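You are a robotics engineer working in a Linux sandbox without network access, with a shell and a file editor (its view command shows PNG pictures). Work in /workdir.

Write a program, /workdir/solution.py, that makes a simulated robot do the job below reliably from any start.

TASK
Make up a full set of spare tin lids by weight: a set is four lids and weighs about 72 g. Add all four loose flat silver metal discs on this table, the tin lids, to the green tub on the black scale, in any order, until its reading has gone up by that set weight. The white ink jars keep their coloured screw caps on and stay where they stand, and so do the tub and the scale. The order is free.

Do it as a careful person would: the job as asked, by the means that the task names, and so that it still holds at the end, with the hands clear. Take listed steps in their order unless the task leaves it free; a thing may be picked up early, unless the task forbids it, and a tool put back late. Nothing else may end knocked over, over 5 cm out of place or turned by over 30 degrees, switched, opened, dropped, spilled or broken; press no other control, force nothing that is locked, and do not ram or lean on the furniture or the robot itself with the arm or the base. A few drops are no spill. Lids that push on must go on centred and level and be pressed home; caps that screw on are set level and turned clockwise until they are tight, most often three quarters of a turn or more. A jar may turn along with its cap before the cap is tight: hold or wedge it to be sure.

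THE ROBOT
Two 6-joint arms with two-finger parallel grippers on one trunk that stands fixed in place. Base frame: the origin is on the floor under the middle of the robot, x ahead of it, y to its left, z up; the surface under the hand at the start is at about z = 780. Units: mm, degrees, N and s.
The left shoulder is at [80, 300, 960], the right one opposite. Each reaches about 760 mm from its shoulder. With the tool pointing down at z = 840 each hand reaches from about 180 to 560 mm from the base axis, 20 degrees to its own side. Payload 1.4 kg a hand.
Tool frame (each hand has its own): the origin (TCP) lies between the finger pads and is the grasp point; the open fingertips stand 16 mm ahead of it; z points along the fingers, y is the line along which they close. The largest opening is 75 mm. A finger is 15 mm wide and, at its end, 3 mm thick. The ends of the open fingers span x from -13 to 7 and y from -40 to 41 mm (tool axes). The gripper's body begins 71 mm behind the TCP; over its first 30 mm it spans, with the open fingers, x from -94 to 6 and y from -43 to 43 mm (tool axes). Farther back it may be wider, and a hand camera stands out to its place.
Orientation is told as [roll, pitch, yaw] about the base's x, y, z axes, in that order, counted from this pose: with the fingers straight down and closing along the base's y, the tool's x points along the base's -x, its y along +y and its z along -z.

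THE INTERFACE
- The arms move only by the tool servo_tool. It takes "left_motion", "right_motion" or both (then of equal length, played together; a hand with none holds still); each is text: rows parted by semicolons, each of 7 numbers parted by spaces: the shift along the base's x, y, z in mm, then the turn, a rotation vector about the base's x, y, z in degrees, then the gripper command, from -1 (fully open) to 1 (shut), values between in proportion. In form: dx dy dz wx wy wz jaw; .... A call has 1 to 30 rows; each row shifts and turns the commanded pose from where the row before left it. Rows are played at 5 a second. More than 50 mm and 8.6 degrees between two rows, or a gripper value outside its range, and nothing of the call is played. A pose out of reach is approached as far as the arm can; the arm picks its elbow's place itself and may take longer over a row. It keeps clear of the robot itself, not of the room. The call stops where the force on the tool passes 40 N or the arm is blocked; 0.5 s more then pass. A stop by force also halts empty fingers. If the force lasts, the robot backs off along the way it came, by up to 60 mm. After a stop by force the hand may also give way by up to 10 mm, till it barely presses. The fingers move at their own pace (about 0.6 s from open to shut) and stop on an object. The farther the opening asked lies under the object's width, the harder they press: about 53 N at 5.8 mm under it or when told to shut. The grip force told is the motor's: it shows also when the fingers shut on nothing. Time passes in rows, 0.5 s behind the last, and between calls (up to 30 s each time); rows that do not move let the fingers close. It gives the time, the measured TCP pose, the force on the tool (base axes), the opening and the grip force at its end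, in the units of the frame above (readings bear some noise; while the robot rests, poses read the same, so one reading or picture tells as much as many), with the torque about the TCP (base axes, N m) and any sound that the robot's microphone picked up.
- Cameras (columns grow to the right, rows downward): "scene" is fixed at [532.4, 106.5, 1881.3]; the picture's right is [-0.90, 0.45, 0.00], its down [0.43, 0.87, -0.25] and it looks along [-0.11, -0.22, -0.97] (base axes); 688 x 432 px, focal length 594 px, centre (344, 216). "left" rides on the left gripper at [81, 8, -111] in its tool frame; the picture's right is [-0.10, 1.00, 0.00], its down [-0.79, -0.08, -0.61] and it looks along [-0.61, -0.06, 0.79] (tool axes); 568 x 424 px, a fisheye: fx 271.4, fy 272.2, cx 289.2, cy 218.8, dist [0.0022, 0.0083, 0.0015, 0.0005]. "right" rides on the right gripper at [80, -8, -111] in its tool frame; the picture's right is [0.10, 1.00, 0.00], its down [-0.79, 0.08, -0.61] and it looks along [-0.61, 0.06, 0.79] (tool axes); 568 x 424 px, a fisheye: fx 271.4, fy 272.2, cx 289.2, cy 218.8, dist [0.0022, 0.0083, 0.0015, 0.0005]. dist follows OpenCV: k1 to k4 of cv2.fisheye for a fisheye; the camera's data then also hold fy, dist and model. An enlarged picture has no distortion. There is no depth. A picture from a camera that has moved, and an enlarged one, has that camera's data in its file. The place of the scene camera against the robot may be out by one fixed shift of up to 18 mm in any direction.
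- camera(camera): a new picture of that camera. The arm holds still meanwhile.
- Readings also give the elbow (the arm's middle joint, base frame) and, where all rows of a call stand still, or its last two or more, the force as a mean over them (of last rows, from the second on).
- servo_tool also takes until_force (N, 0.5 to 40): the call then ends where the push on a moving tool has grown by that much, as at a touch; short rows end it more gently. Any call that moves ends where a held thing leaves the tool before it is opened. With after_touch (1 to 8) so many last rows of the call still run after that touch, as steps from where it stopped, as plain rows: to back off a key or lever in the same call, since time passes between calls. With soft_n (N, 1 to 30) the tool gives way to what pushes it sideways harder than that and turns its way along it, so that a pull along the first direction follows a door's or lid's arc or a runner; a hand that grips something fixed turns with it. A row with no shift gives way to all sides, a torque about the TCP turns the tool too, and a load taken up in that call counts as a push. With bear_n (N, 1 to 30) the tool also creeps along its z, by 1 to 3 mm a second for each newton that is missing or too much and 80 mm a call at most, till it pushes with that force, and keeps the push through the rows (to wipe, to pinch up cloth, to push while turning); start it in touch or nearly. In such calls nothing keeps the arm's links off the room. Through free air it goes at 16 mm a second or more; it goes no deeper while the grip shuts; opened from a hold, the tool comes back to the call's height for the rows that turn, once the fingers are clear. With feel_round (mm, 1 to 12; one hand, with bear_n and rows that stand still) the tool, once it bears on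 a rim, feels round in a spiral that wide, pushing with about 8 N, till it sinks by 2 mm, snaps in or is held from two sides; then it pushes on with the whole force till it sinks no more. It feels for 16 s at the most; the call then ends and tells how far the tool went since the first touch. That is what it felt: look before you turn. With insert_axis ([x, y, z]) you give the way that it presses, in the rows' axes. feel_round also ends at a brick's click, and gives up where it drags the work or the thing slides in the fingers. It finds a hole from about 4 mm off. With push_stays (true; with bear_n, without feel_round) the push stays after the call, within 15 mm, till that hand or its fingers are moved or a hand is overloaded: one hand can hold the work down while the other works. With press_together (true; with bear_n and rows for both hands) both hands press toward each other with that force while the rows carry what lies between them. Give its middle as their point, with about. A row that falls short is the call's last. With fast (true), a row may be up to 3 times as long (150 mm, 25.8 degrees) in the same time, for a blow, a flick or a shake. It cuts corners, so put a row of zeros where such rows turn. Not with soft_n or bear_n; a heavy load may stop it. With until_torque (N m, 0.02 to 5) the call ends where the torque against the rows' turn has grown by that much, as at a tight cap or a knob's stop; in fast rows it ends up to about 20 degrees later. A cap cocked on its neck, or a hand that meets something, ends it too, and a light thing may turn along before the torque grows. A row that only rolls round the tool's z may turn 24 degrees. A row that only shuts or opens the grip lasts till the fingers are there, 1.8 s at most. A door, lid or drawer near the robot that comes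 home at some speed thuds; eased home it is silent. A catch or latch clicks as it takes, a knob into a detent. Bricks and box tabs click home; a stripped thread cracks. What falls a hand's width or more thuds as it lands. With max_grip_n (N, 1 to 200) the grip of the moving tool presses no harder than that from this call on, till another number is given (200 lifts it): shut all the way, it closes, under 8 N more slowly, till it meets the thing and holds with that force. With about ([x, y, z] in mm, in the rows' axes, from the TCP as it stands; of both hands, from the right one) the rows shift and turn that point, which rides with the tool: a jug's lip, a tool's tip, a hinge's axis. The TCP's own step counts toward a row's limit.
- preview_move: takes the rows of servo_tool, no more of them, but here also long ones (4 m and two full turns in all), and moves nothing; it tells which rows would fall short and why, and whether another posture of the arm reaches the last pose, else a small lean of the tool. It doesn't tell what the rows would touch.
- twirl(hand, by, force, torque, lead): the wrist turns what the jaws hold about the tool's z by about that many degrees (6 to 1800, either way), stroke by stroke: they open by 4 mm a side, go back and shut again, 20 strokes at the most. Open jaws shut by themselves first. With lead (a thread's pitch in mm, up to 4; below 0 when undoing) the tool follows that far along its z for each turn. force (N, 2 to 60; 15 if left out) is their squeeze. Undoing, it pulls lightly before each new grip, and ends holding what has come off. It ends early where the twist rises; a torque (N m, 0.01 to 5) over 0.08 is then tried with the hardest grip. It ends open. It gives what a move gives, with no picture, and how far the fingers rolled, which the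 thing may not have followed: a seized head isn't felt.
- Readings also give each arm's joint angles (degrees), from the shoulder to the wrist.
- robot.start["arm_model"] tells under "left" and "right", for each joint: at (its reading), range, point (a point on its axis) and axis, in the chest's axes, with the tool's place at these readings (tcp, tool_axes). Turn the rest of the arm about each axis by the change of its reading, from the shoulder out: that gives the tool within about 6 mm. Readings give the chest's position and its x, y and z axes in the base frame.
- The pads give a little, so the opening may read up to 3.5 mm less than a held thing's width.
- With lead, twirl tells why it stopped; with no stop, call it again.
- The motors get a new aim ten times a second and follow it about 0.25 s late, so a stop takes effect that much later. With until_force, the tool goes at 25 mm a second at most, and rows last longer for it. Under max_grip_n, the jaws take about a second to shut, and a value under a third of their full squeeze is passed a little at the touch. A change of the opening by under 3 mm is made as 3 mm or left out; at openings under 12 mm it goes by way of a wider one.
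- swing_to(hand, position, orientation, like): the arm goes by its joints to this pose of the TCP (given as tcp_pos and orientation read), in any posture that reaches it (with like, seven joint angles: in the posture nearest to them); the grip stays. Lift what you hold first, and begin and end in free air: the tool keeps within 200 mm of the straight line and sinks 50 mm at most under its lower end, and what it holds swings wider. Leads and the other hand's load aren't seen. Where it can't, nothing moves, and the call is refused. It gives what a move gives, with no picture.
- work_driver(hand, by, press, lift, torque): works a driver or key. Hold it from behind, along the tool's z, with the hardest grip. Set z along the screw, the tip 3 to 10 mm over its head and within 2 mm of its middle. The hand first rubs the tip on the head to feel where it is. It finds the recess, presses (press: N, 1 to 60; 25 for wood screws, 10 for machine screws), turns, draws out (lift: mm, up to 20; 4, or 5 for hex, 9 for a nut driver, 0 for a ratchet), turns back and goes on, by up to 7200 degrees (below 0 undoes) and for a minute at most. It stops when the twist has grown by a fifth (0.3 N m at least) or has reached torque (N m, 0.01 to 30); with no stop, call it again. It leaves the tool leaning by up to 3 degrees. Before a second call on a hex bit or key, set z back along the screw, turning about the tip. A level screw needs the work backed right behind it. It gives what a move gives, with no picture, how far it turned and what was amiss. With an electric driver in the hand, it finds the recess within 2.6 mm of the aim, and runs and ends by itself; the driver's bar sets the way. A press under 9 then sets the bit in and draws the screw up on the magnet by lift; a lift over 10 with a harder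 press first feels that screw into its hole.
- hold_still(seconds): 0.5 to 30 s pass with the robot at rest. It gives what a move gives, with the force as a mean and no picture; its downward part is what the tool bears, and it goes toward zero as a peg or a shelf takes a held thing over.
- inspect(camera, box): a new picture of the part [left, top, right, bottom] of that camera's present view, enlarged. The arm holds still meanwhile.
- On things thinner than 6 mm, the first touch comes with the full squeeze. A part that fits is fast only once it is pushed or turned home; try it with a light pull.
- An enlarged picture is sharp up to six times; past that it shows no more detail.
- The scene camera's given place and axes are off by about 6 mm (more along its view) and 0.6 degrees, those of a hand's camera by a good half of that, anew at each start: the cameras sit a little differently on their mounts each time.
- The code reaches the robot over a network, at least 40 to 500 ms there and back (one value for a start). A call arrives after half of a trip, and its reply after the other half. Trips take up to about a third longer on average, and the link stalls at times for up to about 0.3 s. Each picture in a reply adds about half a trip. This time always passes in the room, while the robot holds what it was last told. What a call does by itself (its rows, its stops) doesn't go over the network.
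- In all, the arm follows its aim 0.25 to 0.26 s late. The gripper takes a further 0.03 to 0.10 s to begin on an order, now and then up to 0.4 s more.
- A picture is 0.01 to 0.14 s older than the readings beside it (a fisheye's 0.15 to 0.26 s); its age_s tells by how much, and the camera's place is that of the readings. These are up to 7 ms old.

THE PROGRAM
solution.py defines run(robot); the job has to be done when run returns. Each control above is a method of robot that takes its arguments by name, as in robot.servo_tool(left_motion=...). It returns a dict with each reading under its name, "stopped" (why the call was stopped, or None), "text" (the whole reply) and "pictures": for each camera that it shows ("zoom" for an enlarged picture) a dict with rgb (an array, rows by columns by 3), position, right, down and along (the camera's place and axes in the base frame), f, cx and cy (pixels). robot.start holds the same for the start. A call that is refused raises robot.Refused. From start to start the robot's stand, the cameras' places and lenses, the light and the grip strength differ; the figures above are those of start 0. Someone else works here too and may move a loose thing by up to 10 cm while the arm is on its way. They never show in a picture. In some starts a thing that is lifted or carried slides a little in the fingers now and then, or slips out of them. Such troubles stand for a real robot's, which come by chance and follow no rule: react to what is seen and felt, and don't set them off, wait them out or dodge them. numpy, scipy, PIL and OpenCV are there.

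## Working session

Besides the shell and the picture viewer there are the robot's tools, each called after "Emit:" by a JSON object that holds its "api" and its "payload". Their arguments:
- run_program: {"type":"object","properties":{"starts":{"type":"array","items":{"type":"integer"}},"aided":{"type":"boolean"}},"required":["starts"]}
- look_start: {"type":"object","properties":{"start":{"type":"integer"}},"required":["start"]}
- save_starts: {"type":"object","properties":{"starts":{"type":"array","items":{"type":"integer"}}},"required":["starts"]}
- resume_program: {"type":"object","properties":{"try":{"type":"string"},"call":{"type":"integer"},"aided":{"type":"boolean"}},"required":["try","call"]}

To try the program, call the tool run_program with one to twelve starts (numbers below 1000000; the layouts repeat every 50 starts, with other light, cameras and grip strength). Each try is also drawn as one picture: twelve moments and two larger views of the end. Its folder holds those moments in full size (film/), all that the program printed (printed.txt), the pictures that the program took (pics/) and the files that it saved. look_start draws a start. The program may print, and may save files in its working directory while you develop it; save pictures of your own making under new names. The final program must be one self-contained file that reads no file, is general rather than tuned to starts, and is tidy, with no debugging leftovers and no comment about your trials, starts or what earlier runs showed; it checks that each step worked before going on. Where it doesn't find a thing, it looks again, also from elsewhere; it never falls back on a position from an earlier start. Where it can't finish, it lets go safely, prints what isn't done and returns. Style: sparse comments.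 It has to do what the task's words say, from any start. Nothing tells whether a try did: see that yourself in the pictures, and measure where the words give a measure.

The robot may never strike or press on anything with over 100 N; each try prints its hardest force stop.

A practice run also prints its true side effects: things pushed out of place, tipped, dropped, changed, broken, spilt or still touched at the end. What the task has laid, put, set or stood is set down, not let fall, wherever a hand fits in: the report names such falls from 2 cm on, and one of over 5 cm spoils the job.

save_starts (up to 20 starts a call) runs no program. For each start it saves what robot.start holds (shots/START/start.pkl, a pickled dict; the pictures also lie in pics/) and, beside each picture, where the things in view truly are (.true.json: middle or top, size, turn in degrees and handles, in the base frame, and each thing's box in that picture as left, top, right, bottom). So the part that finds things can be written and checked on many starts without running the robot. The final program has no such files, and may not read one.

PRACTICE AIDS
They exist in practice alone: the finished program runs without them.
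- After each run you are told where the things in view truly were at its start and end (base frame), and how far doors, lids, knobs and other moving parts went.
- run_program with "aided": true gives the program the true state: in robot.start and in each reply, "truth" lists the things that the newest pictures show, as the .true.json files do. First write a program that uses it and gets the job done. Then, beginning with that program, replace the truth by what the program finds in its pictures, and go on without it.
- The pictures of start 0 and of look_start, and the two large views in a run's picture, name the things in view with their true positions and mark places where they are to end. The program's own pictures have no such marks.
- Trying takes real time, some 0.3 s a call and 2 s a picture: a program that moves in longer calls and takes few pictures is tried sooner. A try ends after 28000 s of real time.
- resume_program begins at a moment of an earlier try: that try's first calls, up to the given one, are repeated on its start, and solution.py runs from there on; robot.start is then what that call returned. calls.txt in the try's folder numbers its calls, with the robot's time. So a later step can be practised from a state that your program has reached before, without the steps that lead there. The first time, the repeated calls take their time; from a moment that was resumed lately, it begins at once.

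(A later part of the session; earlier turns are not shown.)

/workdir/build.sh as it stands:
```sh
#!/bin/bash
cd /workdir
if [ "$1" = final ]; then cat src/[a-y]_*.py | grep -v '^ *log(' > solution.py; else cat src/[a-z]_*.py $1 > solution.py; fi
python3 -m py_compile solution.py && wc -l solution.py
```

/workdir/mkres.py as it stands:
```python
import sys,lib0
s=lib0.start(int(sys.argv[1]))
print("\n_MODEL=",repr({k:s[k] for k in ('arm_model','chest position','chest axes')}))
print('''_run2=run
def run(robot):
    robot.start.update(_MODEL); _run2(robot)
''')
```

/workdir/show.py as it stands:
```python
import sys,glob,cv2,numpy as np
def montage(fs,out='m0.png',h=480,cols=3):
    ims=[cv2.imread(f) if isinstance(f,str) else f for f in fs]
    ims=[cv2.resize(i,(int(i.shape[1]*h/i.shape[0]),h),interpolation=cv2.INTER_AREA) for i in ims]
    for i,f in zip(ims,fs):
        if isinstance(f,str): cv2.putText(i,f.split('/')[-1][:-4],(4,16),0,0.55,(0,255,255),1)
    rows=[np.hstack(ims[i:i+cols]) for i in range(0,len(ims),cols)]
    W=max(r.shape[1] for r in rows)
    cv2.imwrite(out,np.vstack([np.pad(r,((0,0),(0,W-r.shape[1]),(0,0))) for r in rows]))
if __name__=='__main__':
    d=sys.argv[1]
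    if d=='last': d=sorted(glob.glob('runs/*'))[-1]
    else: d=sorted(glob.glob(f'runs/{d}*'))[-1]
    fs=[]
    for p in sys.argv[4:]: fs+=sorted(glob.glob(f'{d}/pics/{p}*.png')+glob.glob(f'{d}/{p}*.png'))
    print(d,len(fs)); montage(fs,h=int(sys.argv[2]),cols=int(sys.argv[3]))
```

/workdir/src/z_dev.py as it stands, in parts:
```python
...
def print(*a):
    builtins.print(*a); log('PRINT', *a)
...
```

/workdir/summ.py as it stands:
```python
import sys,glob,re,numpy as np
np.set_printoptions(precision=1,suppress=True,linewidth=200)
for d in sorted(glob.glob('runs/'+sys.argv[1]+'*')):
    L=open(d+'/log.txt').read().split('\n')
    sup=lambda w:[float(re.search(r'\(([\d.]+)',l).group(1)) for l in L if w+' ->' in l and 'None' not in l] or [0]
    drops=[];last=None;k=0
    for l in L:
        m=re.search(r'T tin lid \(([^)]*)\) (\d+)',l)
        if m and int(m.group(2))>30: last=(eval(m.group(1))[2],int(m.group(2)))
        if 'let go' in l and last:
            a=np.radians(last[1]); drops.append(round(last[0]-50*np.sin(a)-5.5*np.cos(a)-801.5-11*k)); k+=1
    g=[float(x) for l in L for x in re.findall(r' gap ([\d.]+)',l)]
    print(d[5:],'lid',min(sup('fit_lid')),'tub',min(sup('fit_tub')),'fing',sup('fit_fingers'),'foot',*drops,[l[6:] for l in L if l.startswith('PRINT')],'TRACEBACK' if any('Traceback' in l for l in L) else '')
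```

Emit:
{"api": "resume_program", "payload": {"try": "016_start1", "call": 33, "aided": true}}

```text
start 1: the program ran to its end; ended at 85 s after 18 calls; force stops 0; side effects: none; picture: runs/023_start1/film.png
truly, at the start (base frame, mm): tin lid middle [440.0, 100.0, 892.0], turned -90.0 degrees; green tub middle [568.0, -100.0, 853.0], turned -90.0 degrees; tin lid middle [440.0, -300.0, 892.0], turned -90.0 degrees; tin lid middle [590.0, 50.0, 892.0], turned -90.0 degrees; tin lid middle [590.0, -300.0, 892.0], turned -90.0 degrees; lid middle [440.0, -300.0, 878.0], turned -90.0 degrees; blue ink jar middle [440.0, -300.0, 831.0], turned -90.0 degrees; lid middle [440.0, 100.0, 878.0], turned -90.0 degrees; red ink jar middle [440.0, 100.0, 831.0], turned -90.0 degrees; ink scale tare button middle [464.0, -155.0, 799.0], slid to -0.0 (shut 0.0, open 2.0); red ink pot middle [615.0, 285.0, 828.0], turned -10.0 degrees; black rag middle [634.0, 400.0, 789.0], its own corners [[565.0, 348.0, 780.0], [700.0, 342.0, 780.0], [706.0, 466.0, 780.0], [552.0, 464.0, 784.0]], 74% lying open; lid middle [590.0, -300.0, 878.0], turned -90.0 degrees; green ink jar middle [590.0, -300.0, 831.0], turned -90.0 degrees; lid middle [590.0, 50.0, 878.0], turned -90.0 degrees; yellow ink jar middle [590.0, 50.0, 831.0], turned -90.0 degrees
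truly, at the end (base frame, mm): tin lid middle [437.0, 220.0, 785.0], turned -87.0 degrees; green tub middle [568.0, -100.0, 853.0], turned -90.0 degrees; tin lid middle [440.0, -300.0, 892.0], turned -90.0 degrees; tin lid middle [590.0, 50.0, 892.0], turned -90.0 degrees; tin lid middle [590.0, -300.0, 892.0], turned -90.0 degrees; red ink pot middle [615.0, 285.0, 828.0], turned -10.0 degrees; red ink jar middle [440.0, 100.0, 831.0], turned -90.0 degrees; lid middle [440.0, 100.0, 878.0], turned -90.0 degrees; black rag middle [634.0, 400.0, 789.0], its own corners [[565.0, 348.0, 780.0], [700.0, 342.0, 780.0], [706.0, 466.0, 780.0], [552.0, 464.0, 784.0]], 74% lying open; yellow ink jar middle [590.0, 50.0, 831.0], turned -90.0 degrees; green ink pot middle [725.0, 300.0, 828.0], turned -50.0 degrees; large thinner bottle middle [827.0, 334.0, 896.0], turned 4.0 degrees; blue ink jar middle [440.0, -300.0, 831.0], turned -90.0 degrees; ink scale middle [550.0, -100.0, 789.0], turned -90.0 degrees; stained mixing pot middle [835.0, 200.0, 823.0], turned 70.0 degrees; lid middle [827.0, 334.0, 1008.0], turned 4.0 degrees
truly, parts that move: ink scale tare button slides from 0 (shut) to 2 (open) mm: -0 at the start, -0 to -0 on the way, -0 at the end
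```

```bash
cd /workdir && d=$(ls -d runs/* | tail -1); cut -c1-150 $d/log.txt | grep -v "jar\|tub"; python3 show.py last 330 4 0*left
```

```text
  [1] t63.5 left [461.4 279.6 960.7] gap 74.6 F [-6.3  0.7 -2.7] q [-3. 33. 66. 80. 90. 67.] 
        T tin lid (450.0, 240.0, 785.0) 0
        T tin lid (440.0, -300.0, 892.0) 0
        T tin lid (590.0, 50.0, 892.0) 0
        T tin lid (590.0, -300.0, 892.0) 0
  [2] camera left pic 1
    fit_lid -> (0.79, [439.9 236.8 800.9], n[2.3 1.3])
  [3] t65.9 left [460.7 279.6 837.5] gap 74.6 F [0.8 0.2 1.6] q [-3. 40. 84. 58. 89. 67.] 
  [4] camera left pic 2
    fit_lid -> (0.65, [443.3 239.2 795.5], n[1.6 0.7])
  [5] t67.9 left [459.8 281.5 813.1] gap 74.6 F [ 0.1 -0.1  1.8] q [-3. 41. 88. 53. 89. 67.] 
  [6] t69.0 left [459.4 282.  812.8] gap 74.6 F [ 0.1 -0.6  0.1] q [-4. 41. 88. 53. 89. 67.] 
    settled [-0.3 -1.1 -0.8] [-0.2  0.2  0.2]
  [7] t70.3 left [461.  282.9 803.6] gap 74.6 F [-0.6 -0.8  1.5] q [-4. 42. 88. 51. 89. 66.] 
  [8] t71.4 left [458.6 283.3 800.9] gap 74.6 F [-0.1  0.   1.6] q [-4. 42. 89. 51. 89. 66.] 
    settled [-0.8  0.3 -0.7] [-0.2  0.1  0.2]
  [9] camera left pic 3
  [10] t73.7 left [453.3 275.6 795.9] gap 74.5 F [3.6 1.3 0.1] q [-2. 42. 91. 49. 90. 68.] 
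        T tin lid (446.0, 237.0, 785.0) 0
  [11] camera left pic 4
  [12] t79.5 left [452.4 273.  795.8] gap 0.0 F [ 1.2  0.9 -0.1] q [-2. 42. 91. 49. 90. 68.] 
        T tin lid (438.0, 221.0, 785.0) 0
  [13] camera left pic 5
  [14] t81.9 left [448.6 272.7 830.3] gap 0.0 F [ 0.1 -0.4 -1.9] q [-2. 38. 88. 56. 90. 68.] 
        T tin lid (437.0, 220.0, 785.0) 0
  [15] camera left pic 6
  [16] t83.4 left [448.7 272.7 830.4] gap 0.0 F [ 0.8  0.5 -1.2] q [-2. 38. 88. 56. 90. 68.] 
  [17] t84.9 left [449.4 272.8 850.3] gap 0.0 F [-0.3  0.9 -2. ] q [-2. 37. 86. 60. 90. 68.] 
  [18] camera left pic 7
cpu 0.8671077879999999
runs/023_start1 7
```

View /workdir/m0.png

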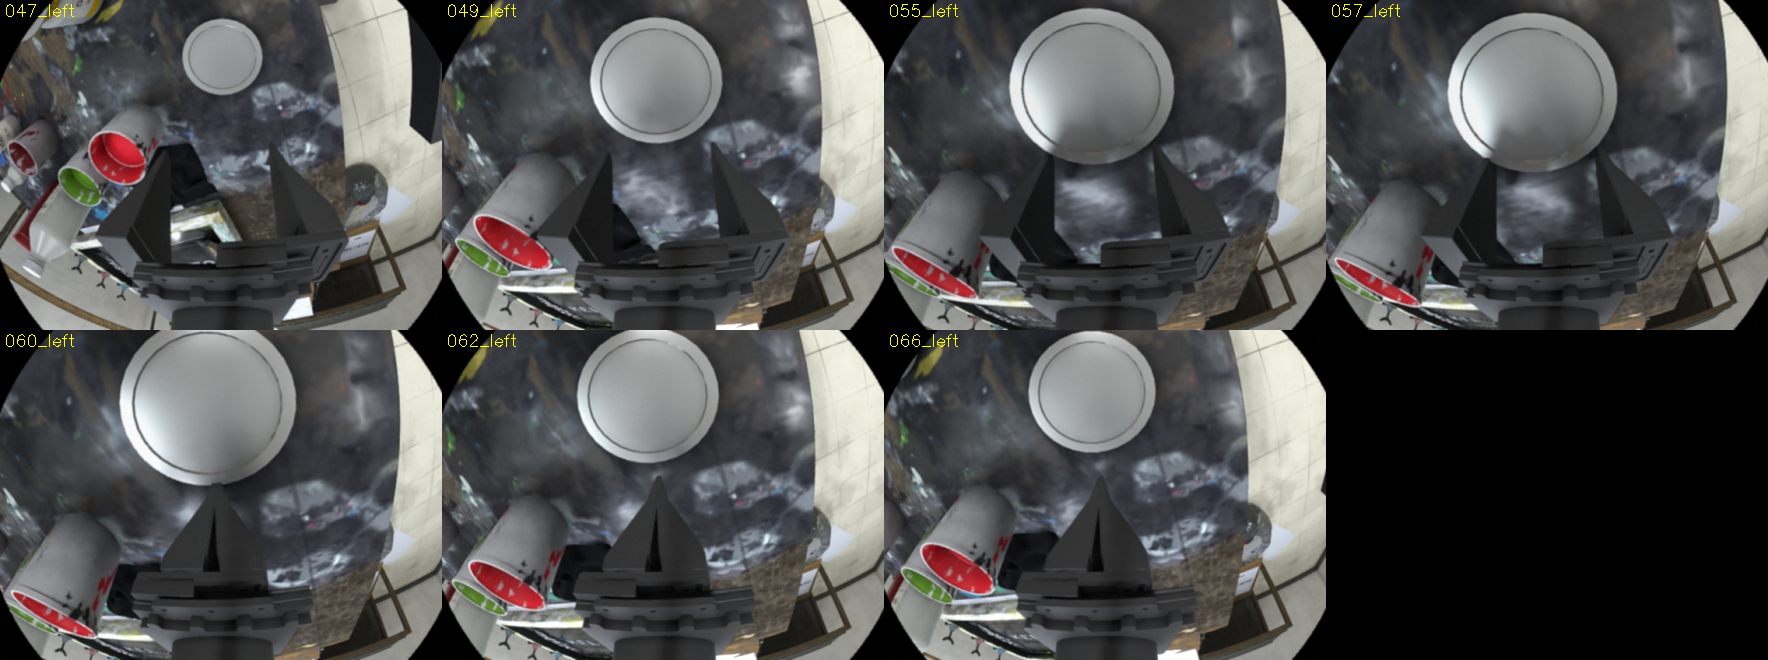

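```bash
cd /workdir && tail -2 runs/022_start35/calls.txt; python3 mkres.py 35 > res35.py; ./build.sh res35.py
```

```text
73 176.6 s servo_tool
74 181.5 s servo_tool
1045 solution.py
```

Emit:
{"api": "resume_program", "payload": {"try": "022_start35", "call": 74, "aided": true}}

```text
start 35: the program ran to its end; ended at 395 s after 129 calls; force stops 0; side effects: none; picture: runs/024_start35/film.png
truly, at the start (base frame, mm): tin lid middle [390.0, 100.0, 892.0], turned -90.0 degrees; green tub middle [518.0, -100.0, 853.0], turned -90.0 degrees; tin lid middle [390.0, -300.0, 892.0], turned -90.0 degrees; tin lid middle [540.0, 50.0, 892.0], turned -90.0 degrees; tin lid middle [540.0, -300.0, 892.0], turned -90.0 degrees; lid middle [390.0, -300.0, 878.0], turned -90.0 degrees; blue ink jar middle [390.0, -300.0, 831.0], turned -90.0 degrees; red ink pot middle [565.0, 285.0, 828.0], turned -10.0 degrees; ink scale tare button middle [414.0, -155.0, 799.0], slid to -0.0 (shut 0.0, open 2.0); lid middle [390.0, 100.0, 878.0], turned -90.0 degrees; red ink jar middle [390.0, 100.0, 831.0], turned -90.0 degrees; lid middle [540.0, -300.0, 878.0], turned -90.0 degrees; black rag middle [584.0, 400.0, 789.0], its own corners [[515.0, 348.0, 780.0], [650.0, 342.0, 780.0], [656.0, 466.0, 780.0], [502.0, 464.0, 784.0]], 74% lying open; green ink jar middle [540.0, -300.0, 831.0], turned -90.0 degrees; lid middle [540.0, 50.0, 878.0], turned -90.0 degrees; green ink pot middle [675.0, 300.0, 828.0], turned -50.0 degrees
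truly, at the end (base frame, mm): green tub middle [518.0, -100.0, 853.0], turned -90.0 degrees; tin lid middle [515.0, -97.0, 818.0], turned -77.0 degrees; tin lid middle [522.0, -92.0, 840.0], turned -79.0 degrees; tin lid middle [524.0, -94.0, 829.0], turned -102.0 degrees; lid middle [390.0, -300.0, 878.0], turned -90.0 degrees; blue ink jar middle [390.0, -300.0, 831.0], turned -90.0 degrees; lid middle [540.0, -300.0, 878.0], turned -90.0 degrees; long squeegee middle [581.0, 743.0, 811.0], turned -92.0 degrees; green ink jar middle [540.0, -300.0, 831.0], turned -90.0 degrees
truly, parts that move: ink scale tare button slides from 0 (shut) to 2 (open) mm: -0 at the start, -0 to -0 on the way, -0 at the end
Done: 4 of 4 lids are in the tub, and the reading has gone up by 72 g.
```

```bash
cd /workdir && d=$(ls -d runs/* | tail -1); python3 summ.py ${d:5:3}; grep -n ">> pick" $d/log.txt;  awk '/>> pick/{n++} n>=1&&n<=2' $d/log.txt | cut -c1-150 | grep -v "plan_slant\|camera" | head -90
```

```text
024_start35 lid 0.51 tub 0.75 fing [0.7, 0.85, 0.89] foot 5 3 8 4 ['Done: 4 of 4 lids are in the tub, and the reading has gone up by 72 g.'] 
27:>> pick (right, Thing(lid, [396. 122. 897.], 50), Grip(51.46, 22, 90))
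91:>> pick (left, Thing(lid, [ 392. -282.  897.], 50), Grip(-60.28, 22, 90))
155:>> pick (right, Thing(lid, [ 540. -282.  897.], 50), Grip(27.16, 22, 90))
216:>> pick (left, Thing(lid, [538.  64. 897.], 50), Grip(-51.26, 22, -90))
>> pick (right, Thing(lid, [396. 122. 897.], 50), Grip(51.46, 22, 90))
  [10] t199.2 right [348.5  61.8 991.5] gap 28.3 F [-2.8 -3.   0.6] q [ 44.   3. 135. -25.  83.  87.] 
        T red ink jar (390.0, 100.0, 831.0) 0
        T yellow ink jar (540.0, 50.0, 831.0) 0
    fit_lid -> (0.62, [388.2 113.2 914.4], n[-0.1 -2.4])
  [12] t201.9 right [341.9  52.2 935.4] gap 28.3 F [-1.4  1.   2.7] q [ 42.  13. 145. -48.  81.  88.] 
    fit_lid -> (0.66, [389.6 110.2 911.3], n[-0.3 -2.3])
  [14] t204.0 right [346.7  56.8 910.8] gap 28.3 F [-2.9 -0.5  2.9] q [ 42.  19. 144. -51.  81.  88.] 
  [15] t205.1 right [349.8  59.3 914.4] gap 28.3 F [-2.7 -0.6 -0.7] q [ 42.  19. 142. -50.  81.  88.] 
    settled [-0.2  0.6 -1.5] [-0.2  0.5  0. ]
    fit_lid -> (0.59, [389.8 109.7 910.7], n[-0.4 -2.4])
  [17] t207.3 right [359.3  70.3 908.7] gap 28.3 F [-2.4 -4.1  0.8] q [ 43.  22. 139. -51.  81.  88.] 
        T tin lid (397.0, 111.0, 892.0) 0
        T red ink jar (391.0, 101.0, 831.0) 0
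  [18] t208.5 right [360.1  70.7 908.5] gap 28.3 F [-3.4 -3.2  1.9] q [ 43.  22. 139. -51.  81.  88.] 
        T red ink jar (391.0, 101.0, 832.0) 0
    settled [-0.6 -0.9 -0.5] [-0.2  0.6  0.2]
  [19] t210.8 right [362.6  73.3 913.4] gap 11.4 F [-2.  -2.1  1.1] q [ 43.  22. 138. -51.  81.  88.] 
        T tin lid (401.0, 116.0, 894.0) 4
        T red ink jar (395.0, 105.0, 831.0) 0
  [20] t213.0 right [361.4  71.9 943.6] gap 10.1 F [-0.7 -0.8 -3.5] q [ 43.  15. 136. -40.  81.  88.] 
        T tin lid (399.0, 113.0, 912.0) 18
  [21] t214.1 right [362.   72.5 944.2] gap 9.9 F [ 0.4 -0.6 -2.7] q [ 43.  15. 136. -40.  81.  88.] 
        T tin lid (399.0, 114.0, 912.0) 18
  [22] t215.5 right [ 362.4   72.8 1003.9] gap 9.9 F [ 0.2 -0.4 -2.4] q [ 42.   6. 130. -25.  81.  88.] 
        T tin lid (400.0, 114.0, 972.0) 18
>> put (right, Thing(tub, [518. -84. 908.], 69), 106.50)
  [23] t220.2 right [ 455.6 -100.1 1046.4] gap 9.9 F [-3.9 -1.7 -2.8] q [ 25.  11.  84.  55. 100.  89.] 
        T tin lid (485.0, -96.0, 989.0) 58
    fit_tub -> (0.75, [520.8 -96.7 920.5], n[-1.2 -1. ])
  [25] t222.0 right [ 468.6 -113.9 1022.6] gap 9.9 F [0.5 0.  1.7] q [22. 11. 89. 49. 99. 88.] 
        T tin lid (499.0, -111.0, 965.0) 58
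  [26] t223.8 right [ 487.8 -103.9  957.1] gap 9.9 F [0.7 1.2 2.1] q [22. 17. 97. 34. 98. 88.] 
        T tin lid (518.0, -100.0, 900.0) 57
    fit_tub -> (0.81, [519.9 -97.5 916.5], n[-1.5 -1.2])
  [28] t226.0 right [ 491.7 -101.4  934.9] gap 9.9 F [0.6 0.2 0.7] q [22. 19. 99. 31. 98. 88.] 
        T tin lid (522.0, -99.0, 878.0) 58
  [29] t227.5 right [497.6 -98.7 920.4] gap 9.9 F [ 0.5 -0.1  1.1] q [ 22.  21. 100.  27.  98.  88.] 
        T tin lid (529.0, -97.0, 863.0) 57
  [30] t229.1 right [501.  -97.1 907.9] gap 9.9 F [-0.2 -0.9  1.2] q [ 22.  23. 101.  25.  98.  88.] 
        T tin lid (533.0, -96.0, 851.0) 57
    let go [-0.8 -0.8  3.6]
  [31] t230.4 right [501.1 -97.2 907.4] gap 16.9 F [-2.  -1.3  1. ] q [ 22.  23. 101.  25.  98.  88.] 
        T tin lid (530.0, -96.0, 847.0) 58
  [32] t232.4 right [ 492.3 -101.4  921.2] gap 16.9 F [ 3.6  1.9 -0.3] q [ 22.  20. 101.  28.  98.  88.] 
        T tin lid (521.0, -100.0, 807.0) 0
  [33] t235.7 right [ 455.9 -117.8 1021.8] gap 16.9 F [ 0.6  0.5 -1.3] q [22.  9. 91. 49. 98. 88.] 
  [34] t240.7 right [ 284.3 -569.1 1059.8] gap 16.9 F [ 2.4 -1.7  2.3] q [-51. -12. 106.  42.  89.  -0.] 
>> survey ()
    find_tub -> Thing(tub, [518. -84. 908.], 69)
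    find_round_things -> (Thing(pot, [391.7 120.3 886. ], 44), Thing(lid, [ 392. -282.  897.], 50), Thing(pot, [864.9 -69.8 886. ], 44), Thing(pot, [5
>> weigh ()
  [37] inspect scene pic 14
    read_display -> 88
>> pick (left, Thing(lid, [ 392. -282.  897.], 50), Grip(-60.28, 22, 90))
  [38] t249.8 left [ 353.3 -214.2  990.6] gap 28.5 F [-3.2  5.1  0.1] q [ 66.  28. 101. -16.  95. -87.] 
    fit_lid -> (0.74, [ 394.3 -285.1  880. ], n[ 5.2 -1. ])
  [40] t252.6 left [ 356.  -221.9  912.1] gap 28.5 F [-0.7  1.8  2.7] q [ 65.  38. 103. -27.  93. -85.] 
    fit_lid -> (0.78, [ 402.4 -285.7  876.4], n[ 5.3 -1. ])
  [42] t254.7 left [ 369.1 -227.5  883.3] gap 28.5 F [-3.6  6.3  0.6] q [ 64.  43. 100. -27.  92. -85.] 
  [43] t255.9 left [ 370.3 -229.6  886.9] gap 28.5 F [-1.6  3.   0.7] q [ 64.  43.  99. -27.  92. -85.] 
    settled [-0.1  0.5 -0.5] [0.2 0.1 0.1]
    fit_lid -> (0.51, [ 404.9 -286.9  877.3], n[ 5.4 -1. ])
  [45] t258.1 left [ 381.1 -246.7  883. ] gap 28.5 F [-3.6  4.9  1.6] q [ 64.  47.  93. -25.  91. -84.] 
  [46] t259.2 left [ 380.8 -246.3  881.9] gap 28.5 F [-2.   2.7  1.6] q [ 64.  48.  93. -25.  91. -84.] 
  [47] t260.4 left [ 380.8 -246.3  881.8] gap 28.5 F [-1.5  0.7  1.3] q [ 64.  48.  93. -25.  91. -84.] 
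  [48] t261.5 left [ 381.1 -246.2  880.2] gap 28.5 F [-0.9  0.8  2.1] q [ 64.  48.  93. -25.  91. -84.] 
    settled [ 0.6 -0.6 -0.4] [-0.   0.2 -0. ]
  [49] t263.7 left [ 383.2 -250.   889.3] gap 12.3 F [-0.7 -0.3  1.1] q [ 64.  48.  93. -27.  91. -84.] 
        T tin lid (392.0, -304.0, 896.0) 7
  [50] t265.9 left [ 381.5 -245.8  908.7] gap 10.7 F [ 0.5 -0.1 -2.8] q [ 64.  44.  92. -21.  91. -84.] 
        T tin lid (390.0, -299.0, 905.0) 19
  [51] t267.0 left [ 381.5 -245.9  908.9] gap 10.1 F [ 0.2 -1.  -1.7] q [ 64.  44.  92. -21.  91. -84.] 
  [52] t268.4 left [ 380.6 -243.3  959.4] gap 10.1 F [ 0.2  0.6 -2. ] q [ 64.  38.  88.  -9.  91. -84.] 
        T tin lid (389.0, -297.0, 952.0) 23
>> put (left, Thing(tub, [518. -84. 908.], 69), 95.50)
  [53] t269.9 left [ 381.3 -243.8 1004.8] gap 10.1 F [ 2.3 -5.4 -2.8] q [ 64.  36.  82.   0.  91. -85.] 
        T tin lid (390.0, -298.0, 997.0) 23
  [54] t273.4 left [ 473.8  -36.5 1038.7] gap 10.1 F [ 7.6 -6.   2.6] q [ 41.  32.  58.  58.  81. -89.] 
        T tin lid (486.0, -77.0, 1007.0) 53
        T tin lid (486.0, -77.0, 1008.0) 53
    fit_tub -> (0.83, [512.1 -81.7 897. ], n[ 5.7 -0.2])
  [56] t275.4 left [ 484.1  -39.  1009.3] gap 10.1 F [-5.7  2.8 -2.6] q [ 39.  37.  54.  61.  76. -89.] 
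        T tin lid (493.0, -80.0, 975.0) 57
  [57] t277.2 left [497.1 -52.9 951. ] gap 10.1 F [ 0.9 -0.6  1.1] q [ 39.  41.  60.  50.  77. -89.] 
        T tin lid (507.0, -92.0, 916.0) 57
    fit_tub -> (0.79, [518.2 -84.8 895.6], n[ 5.8 -0.3])
  [59] t279.6 left [503.8 -58.1 919. ] gap 10.1 F [-4.4  2.5 -0.6] q [ 39.  45.  60.  48.  76. -89.] 
        T tin lid (512.0, -97.0, 883.0) 58
  [60] t281.1 left [509.5 -64.8 914.2] gap 10.0 F [-2.1  1.2  1.3] q [ 40.  46.  60.  45.  77. -89.] 
```

```bash
cd /workdir && ./build.sh && python3 - <<'EOF'
s=open('summ.py').read()
s=s.replace("    print(d[5:],","""    P={}
    for l in L:
        m=re.search(r'T (green tub|\\w+ ink jar) \\(([^)]*)\\)',l)
        if m: P.setdefault(m.group(1),[]).append(eval(m.group(2))[:2])
    sh={k:np.linalg.norm(np.array(v)-v[0],axis=1).max() for k,v in P.items()}
    print(d[5:],'shift tub %.0f jar %.0f'%(sh.get('green tub',0),max([v for k,v in sh.items() if 'jar' in k] or [0])),'hand reads',sum('inspect right' in l or 'inspect left' in l for l in L),""").replace("if l.startswith('PRINT')]","if l.startswith('PRINT') and 'up by 72' not in l]")
open('summ.py','w').write(s)
EOF
python3 summ.py 02[01]
```

```text
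1039 solution.py
020_start1030 shift tub 0 jar 0 hand reads 0 lid 0.51 tub 0.71 fing [0.76, 0.89, 0.85] foot 0 1 4 5 [] 
020_start1044 shift tub 1 jar 0 hand reads 0 lid 0.53 tub 0.68 fing [0.8, 0.87, 0.85] foot 1 6 5 1 [] 
020_start135 shift tub 0 jar 0 hand reads 0 lid 0.59 tub 0.77 fing [0.83, 0.81, 0.8, 0.76, 0.92] foot 2 3 3 8 [] 
020_start20037 shift tub 0 jar 0 hand reads 0 lid 0.6 tub 0.65 fing [0.85, 0.89] foot 4 7 6 4 [] 
020_start500041 shift tub 0 jar 0 hand reads 0 lid 0.51 tub 0.68 fing [0.66, 0.88, 0.85] foot 4 2 2 5 [] 
020_start777785 shift tub 1 jar 0 hand reads 0 lid 0.57 tub 0.71 fing [0.77, 0.78, 0.72, 0.72, 0.91] foot 4 4 1 8 [] 
020_start85 shift tub 1 jar 0 hand reads 0 lid 0.47 tub 0.72 fing [0.79, 0.88, 0.91] foot 6 3 2 8 [] 
020_start900012 shift tub 0 jar 0 hand reads 0 lid 0.53 tub 0.71 fing [0.79, 0.89, 0.85] foot 3 0 3 5 [] 
021_start135 shift tub 0 jar 0 hand reads 1 lid 0.59 tub 0.72 fing [0.82, 0.85, 0.91] foot 5 3 7 7 [] 
021_start26 shift tub 1 jar 0 hand reads 5 lid 0.62 tub 0.77 fing [0.7, 0.81, 0.72, 0.64, 0.93] foot 5 5 6 4 [] 
021_start28 shift tub 0 jar 0 hand reads 0 lid 0.57 tub 0.75 fing [0.86, 0.88] foot 5 5 1 8 [] 
```

Emit:
{"api": "run_program", "payload": {"starts": [129,231,332,433,534,636,737,838,939,1140,1242,1343], "aided": true}}

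```text
start 129: the program ran to its end; ended at 219 s after 132 calls; force stops 0; side effects: none; picture: runs/025_start129/film.png
truly, at the start (base frame, mm): tin lid middle [440.0, 150.0, 892.0], turned -90.0 degrees; green tub middle [568.0, -50.0, 853.0], turned -90.0 degrees; tin lid middle [440.0, -250.0, 892.0], turned -90.0 degrees; tin lid middle [590.0, 100.0, 892.0], turned -90.0 degrees; tin lid middle [590.0, -250.0, 892.0], turned -90.0 degrees; lid middle [440.0, -250.0, 878.0], turned -90.0 degrees; lid middle [440.0, 150.0, 878.0], turned -90.0 degrees; blue ink jar middle [440.0, -250.0, 831.0], turned -90.0 degrees; red ink jar middle [440.0, 150.0, 831.0], turned -90.0 degrees; red ink pot middle [615.0, 335.0, 828.0], turned -10.0 degrees; ink scale tare button middle [464.0, -105.0, 799.0], slid to -0.0 (shut 0.0, open 2.0); lid middle [590.0, 100.0, 878.0], turned -90.0 degrees; yellow ink jar middle [590.0, 100.0, 831.0], turned -90.0 degrees; lid middle [590.0, -250.0, 878.0], turned -90.0 degrees; green ink jar middle [590.0, -250.0, 831.0], turned -90.0 degrees; black rag middle [634.0, 450.0, 789.0], its own corners [[565.0, 398.0, 780.0], [700.0, 392.0, 780.0], [706.0, 516.0, 780.0], [552.0, 514.0, 784.0]], 74% lying open
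truly, at the end (base frame, mm): green tub middle [568.0, -50.0, 853.0], turned -90.0 degrees; tin lid middle [570.0, -50.0, 840.0], turned -73.0 degrees; tin lid middle [571.0, -49.0, 829.0], turned -99.0 degrees; lid middle [440.0, -250.0, 878.0], turned -90.0 degrees; blue ink jar middle [440.0, -250.0, 831.0], turned -90.0 degrees
truly, parts that move: ink scale tare button slides from 0 (shut) to 2 (open) mm: -0 at the start, -0 to -0 on the way, -0 at the end
Done: 4 of 4 lids are in the tub, and the reading has gone up by 72 g.

start 231: the program ran to its end; ended at 183 s after 131 calls; force stops 0; side effects: none; picture: runs/025_start231/film.png
truly, at the start (base frame, mm): tin lid middle [440.0, 150.0, 892.0], turned -90.0 degrees; green tub middle [568.0, -50.0, 853.0], turned -90.0 degrees; tin lid middle [440.0, -250.0, 892.0], turned -90.0 degrees; tin lid middle [590.0, 100.0, 892.0], turned -90.0 degrees; tin lid middle [590.0, -250.0, 892.0], turned -90.0 degrees; lid middle [440.0, -250.0, 878.0], turned -90.0 degrees; lid middle [440.0, 150.0, 878.0], turned -90.0 degrees; blue ink jar middle [440.0, -250.0, 831.0], turned -90.0 degrees; red ink jar middle [440.0, 150.0, 831.0], turned -90.0 degrees; red ink pot middle [615.0, 335.0, 828.0], turned -10.0 degrees; ink scale tare button middle [464.0, -105.0, 799.0], slid to -0.0 (shut 0.0, open 2.0); lid middle [590.0, 100.0, 878.0], turned -90.0 degrees; yellow ink jar middle [590.0, 100.0, 831.0], turned -90.0 degrees; lid middle [590.0, -250.0, 878.0], turned -90.0 degrees; green ink jar middle [590.0, -250.0, 831.0], turned -90.0 degrees; black rag middle [634.0, 450.0, 789.0], its own corners [[565.0, 398.0, 780.0], [700.0, 392.0, 780.0], [706.0, 516.0, 780.0], [552.0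, 514.0, 784.0]], 74% lying open
truly, at the end (base frame, mm): green tub middle [568.0, -50.0, 853.0], turned -90.0 degrees; tin lid middle [572.0, -48.0, 818.0], turned -89.0 degrees; tin lid middle [567.0, -52.0, 840.0], turned -74.0 degrees; tin lid middle [570.0, -52.0, 829.0], turned -98.0 degrees; lid middle [440.0, -250.0, 878.0], turned -90.0 degrees; blue ink jar middle [440.0, -250.0, 831.0], turned -90.0 degrees; black rag middle [634.0, 450.0, 789.0], its own corners [[565.0, 398.0, 780.0], [700.0, 392.0, 780.0], [706.0, 516.0, 780.0], [552.0, 514.0, 784.0]], 74% lying open
truly, parts that move: ink scale tare button slides from 0 (shut) to 2 (open) mm: -0 at the start, -0 to -0 on the way, -0 at the end
Done: 4 of 4 lids are in the tub, and the reading has gone up by 72 g.

start 332: the program ran to its end; ended at 223 s after 127 calls; force stops 0; side effects: none; picture: runs/025_start332/film.png
truly, at the start (base frame, mm): tin lid middle [490.0, 150.0, 892.0], turned -90.0 degrees; green tub middle [618.0, -50.0, 853.0], turned -90.0 degrees; tin lid middle [490.0, -250.0, 892.0], turned -90.0 degrees; tin lid middle [640.0, 100.0, 892.0], turned -90.0 degrees; tin lid middle [640.0, -250.0, 892.0], turned -90.0 degrees; lid middle [490.0, -250.0, 878.0], turned -90.0 degrees; blue ink jar middle [490.0, -250.0, 831.0], turned -90.0 degrees; lid middle [490.0, 150.0, 878.0], turned -90.0 degrees; red ink jar middle [490.0, 150.0, 831.0], turned -90.0 degrees; ink scale tare button middle [514.0, -105.0, 799.0], slid to -0.0 (shut 0.0, open 2.0); lid middle [640.0, -250.0, 878.0], turned -90.0 degrees; green ink jar middle [640.0, -250.0, 831.0], turned -90.0 degrees; red ink pot middle [665.0, 335.0, 828.0], turned -10.0 degrees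; lid middle [640.0, 100.0, 878.0], turned -90.0 degrees; yellow ink jar middle [640.0, 100.0, 831.0], turned -90.0 degrees; ink scale middle [600.0, -50.0, 789.0], turned -90.0 degrees
truly, at the end (base frame, mm): green tub middle [618.0, -50.0, 853.0], turned -90.0 degrees; tin lid middle [616.0, -45.0, 840.0], turned -72.0 degrees; tin lid middle [619.0, -46.0, 829.0], turned -102.0 degrees; lid middle [490.0, -250.0, 878.0], turned -90.0 degrees; blue ink jar middle [490.0, -250.0, 831.0], turned -90.0 degrees
truly, parts that move: ink scale tare button slides from 0 (shut) to 2 (open) mm: -0 at the start, -0 to -0 on the way, -0 at the end
Done: 4 of 4 lids are in the tub, and the reading has gone up by 72 g.

start 433: the program ran to its end; ended at 215 s after 138 calls; force stops 0; side effects: none; picture: runs/025_start433/film.png
truly, at the start (base frame, mm): tin lid middle [440.0, 150.0, 892.0], turned -90.0 degrees; green tub middle [568.0, -50.0, 853.0], turned -90.0 degrees; tin lid middle [440.0, -250.0, 892.0], turned -90.0 degrees; tin lid middle [590.0, 100.0, 892.0], turned -90.0 degrees; tin lid middle [590.0, -250.0, 892.0], turned -90.0 degrees; lid middle [440.0, -250.0, 878.0], turned -90.0 degrees; lid middle [440.0, 150.0, 878.0], turned -90.0 degrees; blue ink jar middle [440.0, -250.0, 831.0], turned -90.0 degrees; red ink jar middle [440.0, 150.0, 831.0], turned -90.0 degrees; red ink pot middle [615.0, 335.0, 828.0], turned -10.0 degrees; ink scale tare button middle [464.0, -105.0, 799.0], slid to -0.0 (shut 0.0, open 2.0); lid middle [590.0, 100.0, 878.0], turned -90.0 degrees; yellow ink jar middle [590.0, 100.0, 831.0], turned -90.0 degrees; lid middle [590.0, -250.0, 878.0], turned -90.0 degrees; green ink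 jar middle [590.0, -250.0, 831.0], turned -90.0 degrees; black rag middle [634.0, 450.0, 789.0], its own corners [[565.0, 398.0, 780.0], [700.0, 392.0, 780.0], [706.0, 516.0, 780.0], [552.0, 514.0, 784.0]], 74% lying open
truly, at the end (base frame, mm): tin lid middle [569.0, -47.0, 807.0], turned -130.0 degrees; green tub middle [569.0, -50.0, 853.0], turned -90.0 degrees; tin lid middle [574.0, -51.0, 818.0], turned -83.0 degrees; tin lid middle [573.0, -48.0, 840.0], turned -73.0 degrees; tin lid middle [577.0, -52.0, 829.0], turned -110.0 degrees; lid middle [440.0, -250.0, 878.0], turned -90.0 degrees; blue ink jar middle [440.0, -250.0, 831.0], turned -90.0 degrees
truly, parts that move: ink scale tare button slides from 0 (shut) to 2 (open) mm: -0 at the start, -0 to -0 on the way, -0 at the end
Done: 4 of 4 lids are in the tub, and the reading has gone up by 72 g.

start 534: the program ran to its end; ended at 215 s after 139 calls; force stops 0; side effects: none; picture: runs/025_start534/film.png
truly, at the start (base frame, mm): tin lid middle [490.0, 150.0, 892.0], turned -90.0 degrees; green tub middle [618.0, -50.0, 853.0], turned -90.0 degrees; tin lid middle [491.0, -250.0, 892.0], turned -91.0 degrees; tin lid middle [640.0, 100.0, 892.0], turned -90.0 degrees; tin lid middle [640.0, -250.0, 892.0], turned -90.0 degrees; lid middle [490.0, -250.0, 878.0], turned -90.0 degrees; blue ink jar middle [490.0, -250.0, 831.0], turned -90.0 degrees; lid middle [490.0, 150.0, 878.0], turned -90.0 degrees; red ink jar middle [490.0, 150.0, 831.0], turned -90.0 degrees; ink scale tare button middle [514.0, -105.0, 799.0], slid to -0.0 (shut 0.0, open 2.0); lid middle [640.0, -250.0, 878.0], turned -90.0 degrees; green ink jar middle [640.0, -250.0,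 831.0], turned -90.0 degrees; red ink pot middle [665.0, 335.0, 828.0], turned -10.0 degrees; lid middle [640.0, 100.0, 878.0], turned -90.0 degrees; yellow ink jar middle [640.0, 100.0, 831.0], turned -90.0 degrees; ink scale middle [600.0, -50.0, 789.0], turned -90.0 degrees
truly, at the end (base frame, mm): green tub middle [619.0, -50.0, 853.0], turned -90.0 degrees; tin lid middle [616.0, -53.0, 807.0], turned -48.0 degrees; tin lid middle [618.0, -49.0, 840.0], turned -73.0 degrees; tin lid middle [626.0, -50.0, 829.0], turned -99.0 degrees; lid middle [490.0, -250.0, 878.0], turned -90.0 degrees; blue ink jar middle [490.0, -250.0, 831.0], turned -90.0 degrees
truly, parts that move: ink scale tare button slides from 0 (shut) to 2 (open) mm: -0 at the start, -0 to -0 on the way, -0 at the end
Done: 4 of 4 lids are in the tub, and the reading has gone up by 72 g.

start 636: the program ran to its end; ended at 227 s after 128 calls; force stops 0; side effects: none; picture: runs/025_start636/film.png
truly, at the start (base frame, mm): tin lid middle [440.0, 150.0, 892.0], turned -90.0 degrees; green tub middle [568.0, -50.0, 853.0], turned -90.0 degrees; tin lid middle [440.0, -250.0, 892.0], turned -90.0 degrees; tin lid middle [590.0, 100.0, 892.0], turned -90.0 degrees; tin lid middle [590.0, -250.0, 892.0], turned -90.0 degrees; lid middle [440.0, -250.0, 878.0], turned -90.0 degrees; blue ink jar middle [440.0, -250.0, 831.0], turned -90.0 degrees; lid middle [440.0, 150.0, 878.0], turned -90.0 degrees; red ink jar middle [440.0, 150.0, 831.0], turned -90.0 degrees; red ink pot middle [615.0, 335.0, 828.0], turned -10.0 degrees; ink scale tare button middle [464.0, -105.0, 799.0], slid to -0.0 (shut 0.0, open 2.0); lid middle [590.0, 100.0, 878.0], turned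 -90.0 degrees; lid middle [590.0, -250.0, 878.0], turned -90.0 degrees; yellow ink jar middle [590.0, 100.0, 831.0], turned -90.0 degrees; green ink jar middle [590.0, -250.0, 831.0], turned -90.0 degrees; black rag middle [634.0, 450.0, 789.0], its own corners [[565.0, 398.0, 780.0], [700.0, 392.0, 780.0], [706.0, 516.0, 780.0], [552.0, 514.0, 784.0]], 74% lying open
truly, at the end (base frame, mm): green tub middle [568.0, -50.0, 853.0], turned -90.0 degrees; tin lid middle [574.0, -52.0, 818.0], turned -36.0 degrees; tin lid middle [561.0, -45.0, 840.0], turned -72.0 degrees; tin lid middle [570.0, -46.0, 829.0], turned -100.0 degrees; lid middle [440.0, -250.0, 878.0], turned -90.0 degrees; blue ink jar middle [440.0, -250.0, 831.0], turned -90.0 degrees
truly, parts that move: ink scale tare button slides from 0 (shut) to 2 (open) mm: -0 at the start, -0 to -0 on the way, -0 at the end
Done: 4 of 4 lids are in the tub, and the reading has gone up by 72 g.

start 737: the program ran to its end; ended at 207 s after 133 calls; force stops 0; side effects: none; picture: runs/025_start737/film.png
truly, at the start (base frame, mm): tin lid middle [440.0, 150.0, 892.0], turned -90.0 degrees; green tub middle [568.0, -50.0, 853.0], turned -90.0 degrees; tin lid middle [440.0, -250.0, 892.0], turned -90.0 degrees; tin lid middle [590.0, 100.0, 892.0], turned -90.0 degrees; tin lid middle [590.0, -250.0, 892.0], turned -90.0 degrees; lid middle [440.0, -250.0, 878.0], turned -90.0 degrees; blue ink jar middle [440.0, -250.0, 831.0], turned -90.0 degrees; lid middle [440.0, 150.0, 878.0], turned -90.0 degrees; red ink jar middle [440.0, 150.0, 831.0], turned -90.0 degrees; red ink pot middle [615.0, 335.0, 828.0], turned -10.0 degrees; ink scale tare button middle [464.0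, -105.0, 799.0], slid to -0.0 (shut 0.0, open 2.0); lid middle [590.0, 100.0, 878.0], turned -90.0 degrees; lid middle [590.0, -250.0, 878.0], turned -90.0 degrees; yellow ink jar middle [590.0, 100.0, 831.0], turned -90.0 degrees; green ink jar middle [590.0, -250.0, 831.0], turned -90.0 degrees; black rag middle [634.0, 450.0, 789.0], its own corners [[565.0, 398.0, 780.0], [700.0, 392.0, 780.0], [706.0, 516.0, 780.0], [552.0, 514.0, 784.0]], 74% lying open
truly, at the end (base frame, mm): tin lid middle [570.0, -47.0, 807.0], turned -124.0 degrees; green tub middle [568.0, -50.0, 853.0], turned -90.0 degrees; tin lid middle [575.0, -52.0, 818.0], turned -78.0 degrees; tin lid middle [566.0, -47.0, 840.0], turned -71.0 degrees; tin lid middle [571.0, -53.0, 829.0], turned -93.0 degrees; lid middle [440.0, -250.0, 878.0], turned -90.0 degrees; blue ink jar middle [440.0, -250.0, 831.0], turned -90.0 degrees
truly, parts that move: ink scale tare button slides from 0 (shut) to 2 (open) mm: -0 at the start, -0 to -0 on the way, -0 at the end
Done: 4 of 4 lids are in the tub, and the reading has gone up by 72 g.

start 838: the program ran to its end; ended at 217 s after 129 calls; force stops 0; side effects: none; picture: runs/025_start838/film.png
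truly, at the start (base frame, mm): tin lid middle [440.0, 150.0, 892.0], turned -90.0 degrees; green tub middle [568.0, -50.0, 853.0], turned -90.0 degrees; tin lid middle [440.0, -250.0, 892.0], turned -90.0 degrees; tin lid middle [590.0, 100.0, 892.0], turned -90.0 degrees; tin lid middle [590.0, -250.0, 892.0], turned -90.0 degrees; lid middle [440.0, -250.0, 878.0], turned -90.0 degrees; blue ink jar middle [440.0, -250.0, 831.0], turned -90.0 degrees; lid middle [440.0, 150.0, 878.0], turned -90.0 degrees; red ink jar middle [440.0, 150.0, 831.0], turned -90.0 degrees; red ink pot middle [615.0, 335.0, 828.0], turned -10.0 degrees; ink scale tare button middle [464.0, -105.0, 799.0], slid to -0.0 (shut 0.0, open 2.0); lid middle [590.0, 100.0, 878.0], turned -90.0 degrees; lid middle [590.0, -250.0, 878.0], turned -90.0 degrees; yellow ink jar middle [590.0, 100.0, 831.0], turned -90.0 degrees; green ink jar middle [590.0, -250.0, 831.0], turned -90.0 degrees; black rag middle [634.0, 450.0, 789.0], its own corners [[565.0, 398.0, 780.0], [700.0, 392.0, 780.0], [706.0, 516.0, 780.0], [552.0, 514.0, 784.0]], 74% lying open
truly, at the end (base frame, mm): green tub middle [569.0, -50.0, 853.0], turned -90.0 degrees; tin lid middle [574.0, -53.0, 840.0], turned -73.0 degrees; tin lid middle [566.0, -48.0, 829.0], turned -101.0 degrees; lid middle [440.0, -250.0, 878.0], turned -90.0 degrees; blue ink jar middle [440.0, -250.0, 831.0], turned -90.0 degrees
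truly, parts that move: ink scale tare button slides from 0 (shut) to 2 (open) mm: -0 at the start, -0 to -0 on the way, -0 at the end
Done: 4 of 4 lids are in the tub, and the reading has gone up by 72 g.

start 939: the program ran to its end; ended at 331 s after 152 calls; force stops 0; side effects: none; picture: runs/025_start939/film.png
truly, at the start (base frame, mm): tin lid middle [440.0, 150.0, 892.0], turned -90.0 degrees; green tub middle [568.0, -50.0, 853.0], turned -90.0 degrees; tin lid middle [440.0, -250.0, 892.0], turned -90.0 degrees; tin lid middle [590.0, 100.0, 892.0], turned -90.0 degrees; tin lid middle [590.0, -250.0, 892.0], turned -90.0 degrees; lid middle [440.0, -250.0, 878.0], turned -90.0 degrees; lid middle [440.0, 150.0, 878.0], turned -90.0 degrees; blue ink jar middle [440.0, -250.0, 831.0], turned -90.0 degrees; red ink jar middle [440.0, 150.0, 831.0], turned -90.0 degrees; red ink pot middle [615.0, 335.0, 828.0], turned -10.0 degrees; ink scale tare button middle [464.0, -105.0, 799.0], slid to -0.0 (shut 0.0, open 2.0); lid middle [590.0, 100.0, 878.0], turned -90.0 degrees; yellow ink jar middle [590.0, 100.0, 831.0], turned -90.0 degrees; lid middle [590.0, -250.0, 878.0], turned -90.0 degrees; green ink jar middle [590.0, -250.0, 831.0], turned -90.0 degrees; black rag middle [634.0, 450.0, 789.0], its own corners [[565.0, 398.0, 780.0], [700.0, 392.0, 780.0], [706.0, 516.0, 780.0], [552.0, 514.0, 784.0]], 74% lying open
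truly, at the end (base frame, mm): tin lid middle [564.0, -50.0, 807.0], turned -95.0 degrees; green tub middle [568.0, -51.0, 853.0], turned -90.0 degrees; tin lid middle [573.0, -55.0, 818.0], turned -81.0 degrees; tin lid middle [567.0, -52.0, 840.0], turned -74.0 degrees; tin lid middle [565.0, -52.0, 829.0], turned -95.0 degrees; lid middle [440.0, -250.0, 878.0], turned -90.0 degrees; blue ink jar middle [440.0, -250.0, 831.0], turned -90.0 degrees
truly, parts that move: ink scale tare button slides from 0 (shut) to 2 (open) mm: -0 at the start, -0 to -0 on the way, -0 at the end
Done: 4 of 4 lids are in the tub, and the reading has gone up by 72 g.

start 1140: the program ran to its end; ended at 246 s after 128 calls; force stops 0; side effects: none; picture: runs/025_start1140/film.png
truly, at the start (base frame, mm): tin lid middle [440.0, 150.0, 892.0], turned -90.0 degrees; green tub middle [568.0, -50.0, 853.0], turned -90.0 degrees; tin lid middle [440.0, -250.0, 892.0], turned -90.0 degrees; tin lid middle [590.0, 100.0, 892.0], turned -90.0 degrees; tin lid middle [590.0, -250.0, 892.0], turned -90.0 degrees; lid middle [440.0, -250.0, 878.0], turned -90.0 degrees; lid middle [440.0, 150.0, 878.0], turned -90.0 degrees; blue ink jar middle [440.0, -250.0, 831.0], turned -90.0 degrees; red ink jar middle [440.0, 150.0, 831.0], turned -90.0 degrees; red ink pot middle [615.0, 335.0, 828.0], turned -10.0 degrees; ink scale tare button middle [464.0, -105.0, 799.0], slid to -0.0 (shut 0.0, open 2.0); lid middle [590.0, 100.0, 878.0], turned -90.0 degrees; yellow ink jar middle [590.0, 100.0, 831.0], turned -90.0 degrees; lid middle [590.0, -250.0, 878.0], turned -90.0 degrees; green ink jar middle [590.0, -250.0, 831.0], turned -90.0 degrees; black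 rag middle [634.0, 450.0, 789.0], its own corners [[565.0, 398.0, 780.0], [700.0, 392.0, 780.0], [706.0, 516.0, 780.0], [552.0, 514.0, 784.0]], 74% lying open
truly, at the end (base frame, mm): tin lid middle [568.0, -52.0, 807.0], turned -124.0 degrees; green tub middle [568.0, -50.0, 853.0], turned -90.0 degrees; tin lid middle [573.0, -56.0, 818.0], turned -35.0 degrees; tin lid middle [573.0, -49.0, 840.0], turned -75.0 degrees; tin lid middle [574.0, -50.0, 829.0], turned -100.0 degrees; lid middle [440.0, -250.0, 878.0], turned -90.0 degrees; blue ink jar middle [440.0, -250.0, 831.0], turned -90.0 degrees
truly, parts that move: ink scale tare button slides from 0 (shut) to 2 (open) mm: -0 at the start, -0 to -0 on the way, -0 at the end
Done: 4 of 4 lids are in the tub, and the reading has gone up by 72 g.

start 1242: the program ran to its end; ended at 205 s after 135 calls; force stops 0; side effects: none; picture: runs/025_start1242/film.png
truly, at the start (base frame, mm): tin lid middle [440.0, 150.0, 892.0], turned -90.0 degrees; green tub middle [568.0, -50.0, 853.0], turned -90.0 degrees; tin lid middle [440.0, -250.0, 892.0], turned -90.0 degrees; tin lid middle [590.0, 100.0, 892.0], turned -90.0 degrees; tin lid middle [590.0, -250.0, 892.0], turned -90.0 degrees; lid middle [440.0, -250.0, 878.0], turned -90.0 degrees; lid middle [440.0, 150.0, 878.0], turned -90.0 degrees; blue ink jar middle [440.0, -250.0, 831.0], turned -90.0 degrees; red ink jar middle [440.0, 150.0, 831.0], turned -90.0 degrees; red ink pot middle [615.0, 335.0, 828.0], turned -10.0 degrees; ink scale tare button middle [464.0, -105.0, 799.0], slid to -0.0 (shut 0.0, open 2.0); lid middle [590.0, 100.0, 878.0], turned -90.0 degrees; yellow ink jar middle [590.0, 100.0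, 831.0], turned -90.0 degrees; lid middle [590.0, -250.0, 878.0], turned -90.0 degrees; green ink jar middle [590.0, -250.0, 831.0], turned -90.0 degrees; black rag middle [634.0, 450.0, 789.0], its own corners [[565.0, 398.0, 780.0], [700.0, 392.0, 780.0], [706.0, 516.0, 780.0], [552.0, 514.0, 784.0]], 74% lying open
truly, at the end (base frame, mm): tin lid middle [565.0, -50.0, 807.0], turned -127.0 degrees; green tub middle [568.0, -50.0, 853.0], turned -90.0 degrees; tin lid middle [575.0, -51.0, 818.0], turned -78.0 degrees; tin lid middle [575.0, -51.0, 840.0], turned -75.0 degrees; tin lid middle [576.0, -46.0, 829.0], turned -92.0 degrees; lid middle [440.0, -250.0, 878.0], turned -90.0 degrees; blue ink jar middle [440.0, -250.0, 831.0], turned -90.0 degrees; black rag middle [634.0, 450.0, 789.0], its own corners [[565.0, 398.0, 780.0], [700.0, 392.0, 780.0], [706.0, 516.0, 780.0], [552.0, 514.0, 784.0]], 74% lying open
truly, parts that move: ink scale tare button slides from 0 (shut) to 2 (open) mm: -0 at the start, -0 to -0 on the way, -0 at the end
Done: 4 of 4 lids are in the tub, and the reading has gone up by 72 g.

start 1343: the program ran to its end; ended at 193 s after 131 calls; force stops 0; side effects: none; picture: runs/025_start1343/film.png
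truly, at the start (base frame, mm): tin lid middle [440.0, 150.0, 892.0], turned -90.0 degrees; green tub middle [568.0, -50.0, 853.0], turned -90.0 degrees; tin lid middle [440.0, -250.0, 892.0], turned -90.0 degrees; tin lid middle [590.0, 100.0, 892.0], turned -90.0 degrees; tin lid middle [590.0, -250.0, 892.0], turned -90.0 degrees; lid middle [440.0, -250.0, 878.0], turned -90.0 degrees; blue ink jar middle [440.0, -250.0, 831.0], turned -90.0 degrees; lid middle [440.0, 150.0, 878.0], turned -90.0 degrees; red ink jar middle [440.0, 150.0, 831.0], turned -90.0 degrees; red ink pot middle [615.0, 335.0, 828.0], turned -10.0 degrees; ink scale tare button middle [464.0, -105.0, 799.0], slid to -0.0 (shut 0.0, open 2.0); lid middle [590.0, 100.0, 878.0], turned -90.0 degrees; yellow ink jar middle [590.0, 100.0, 831.0], turned -90.0 degrees; lid middle [590.0, -250.0, 878.0], turned -90.0 degrees; black rag middle [634.0, 450.0, 789.0], its own corners [[565.0, 398.0, 780.0], [700.0, 392.0, 780.0], [706.0, 516.0, 780.0], [552.0, 514.0, 784.0]], 74% lying open; green ink jar middle [590.0, -250.0, 831.0], turned -90.0 degrees
truly, at the end (base frame, mm): tin lid middle [562.0, -50.0, 807.0], turned -128.0 degrees; green tub middle [568.0, -50.0, 853.0], turned -90.0 degrees; tin lid middle [564.0, -53.0, 840.0], turned -77.0 degrees; tin lid middle [576.0, -49.0, 829.0], turned -97.0 degrees; lid middle [440.0, -250.0, 878.0], turned -90.0 degrees
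truly, parts that move: ink scale tare button slides from 0 (shut) to 2 (open) mm: -0 at the start, -0 to -0 on the way, -0 at the end
Done: 4 of 4 lids are in the tub, and the reading has gone up by 72 g.
```

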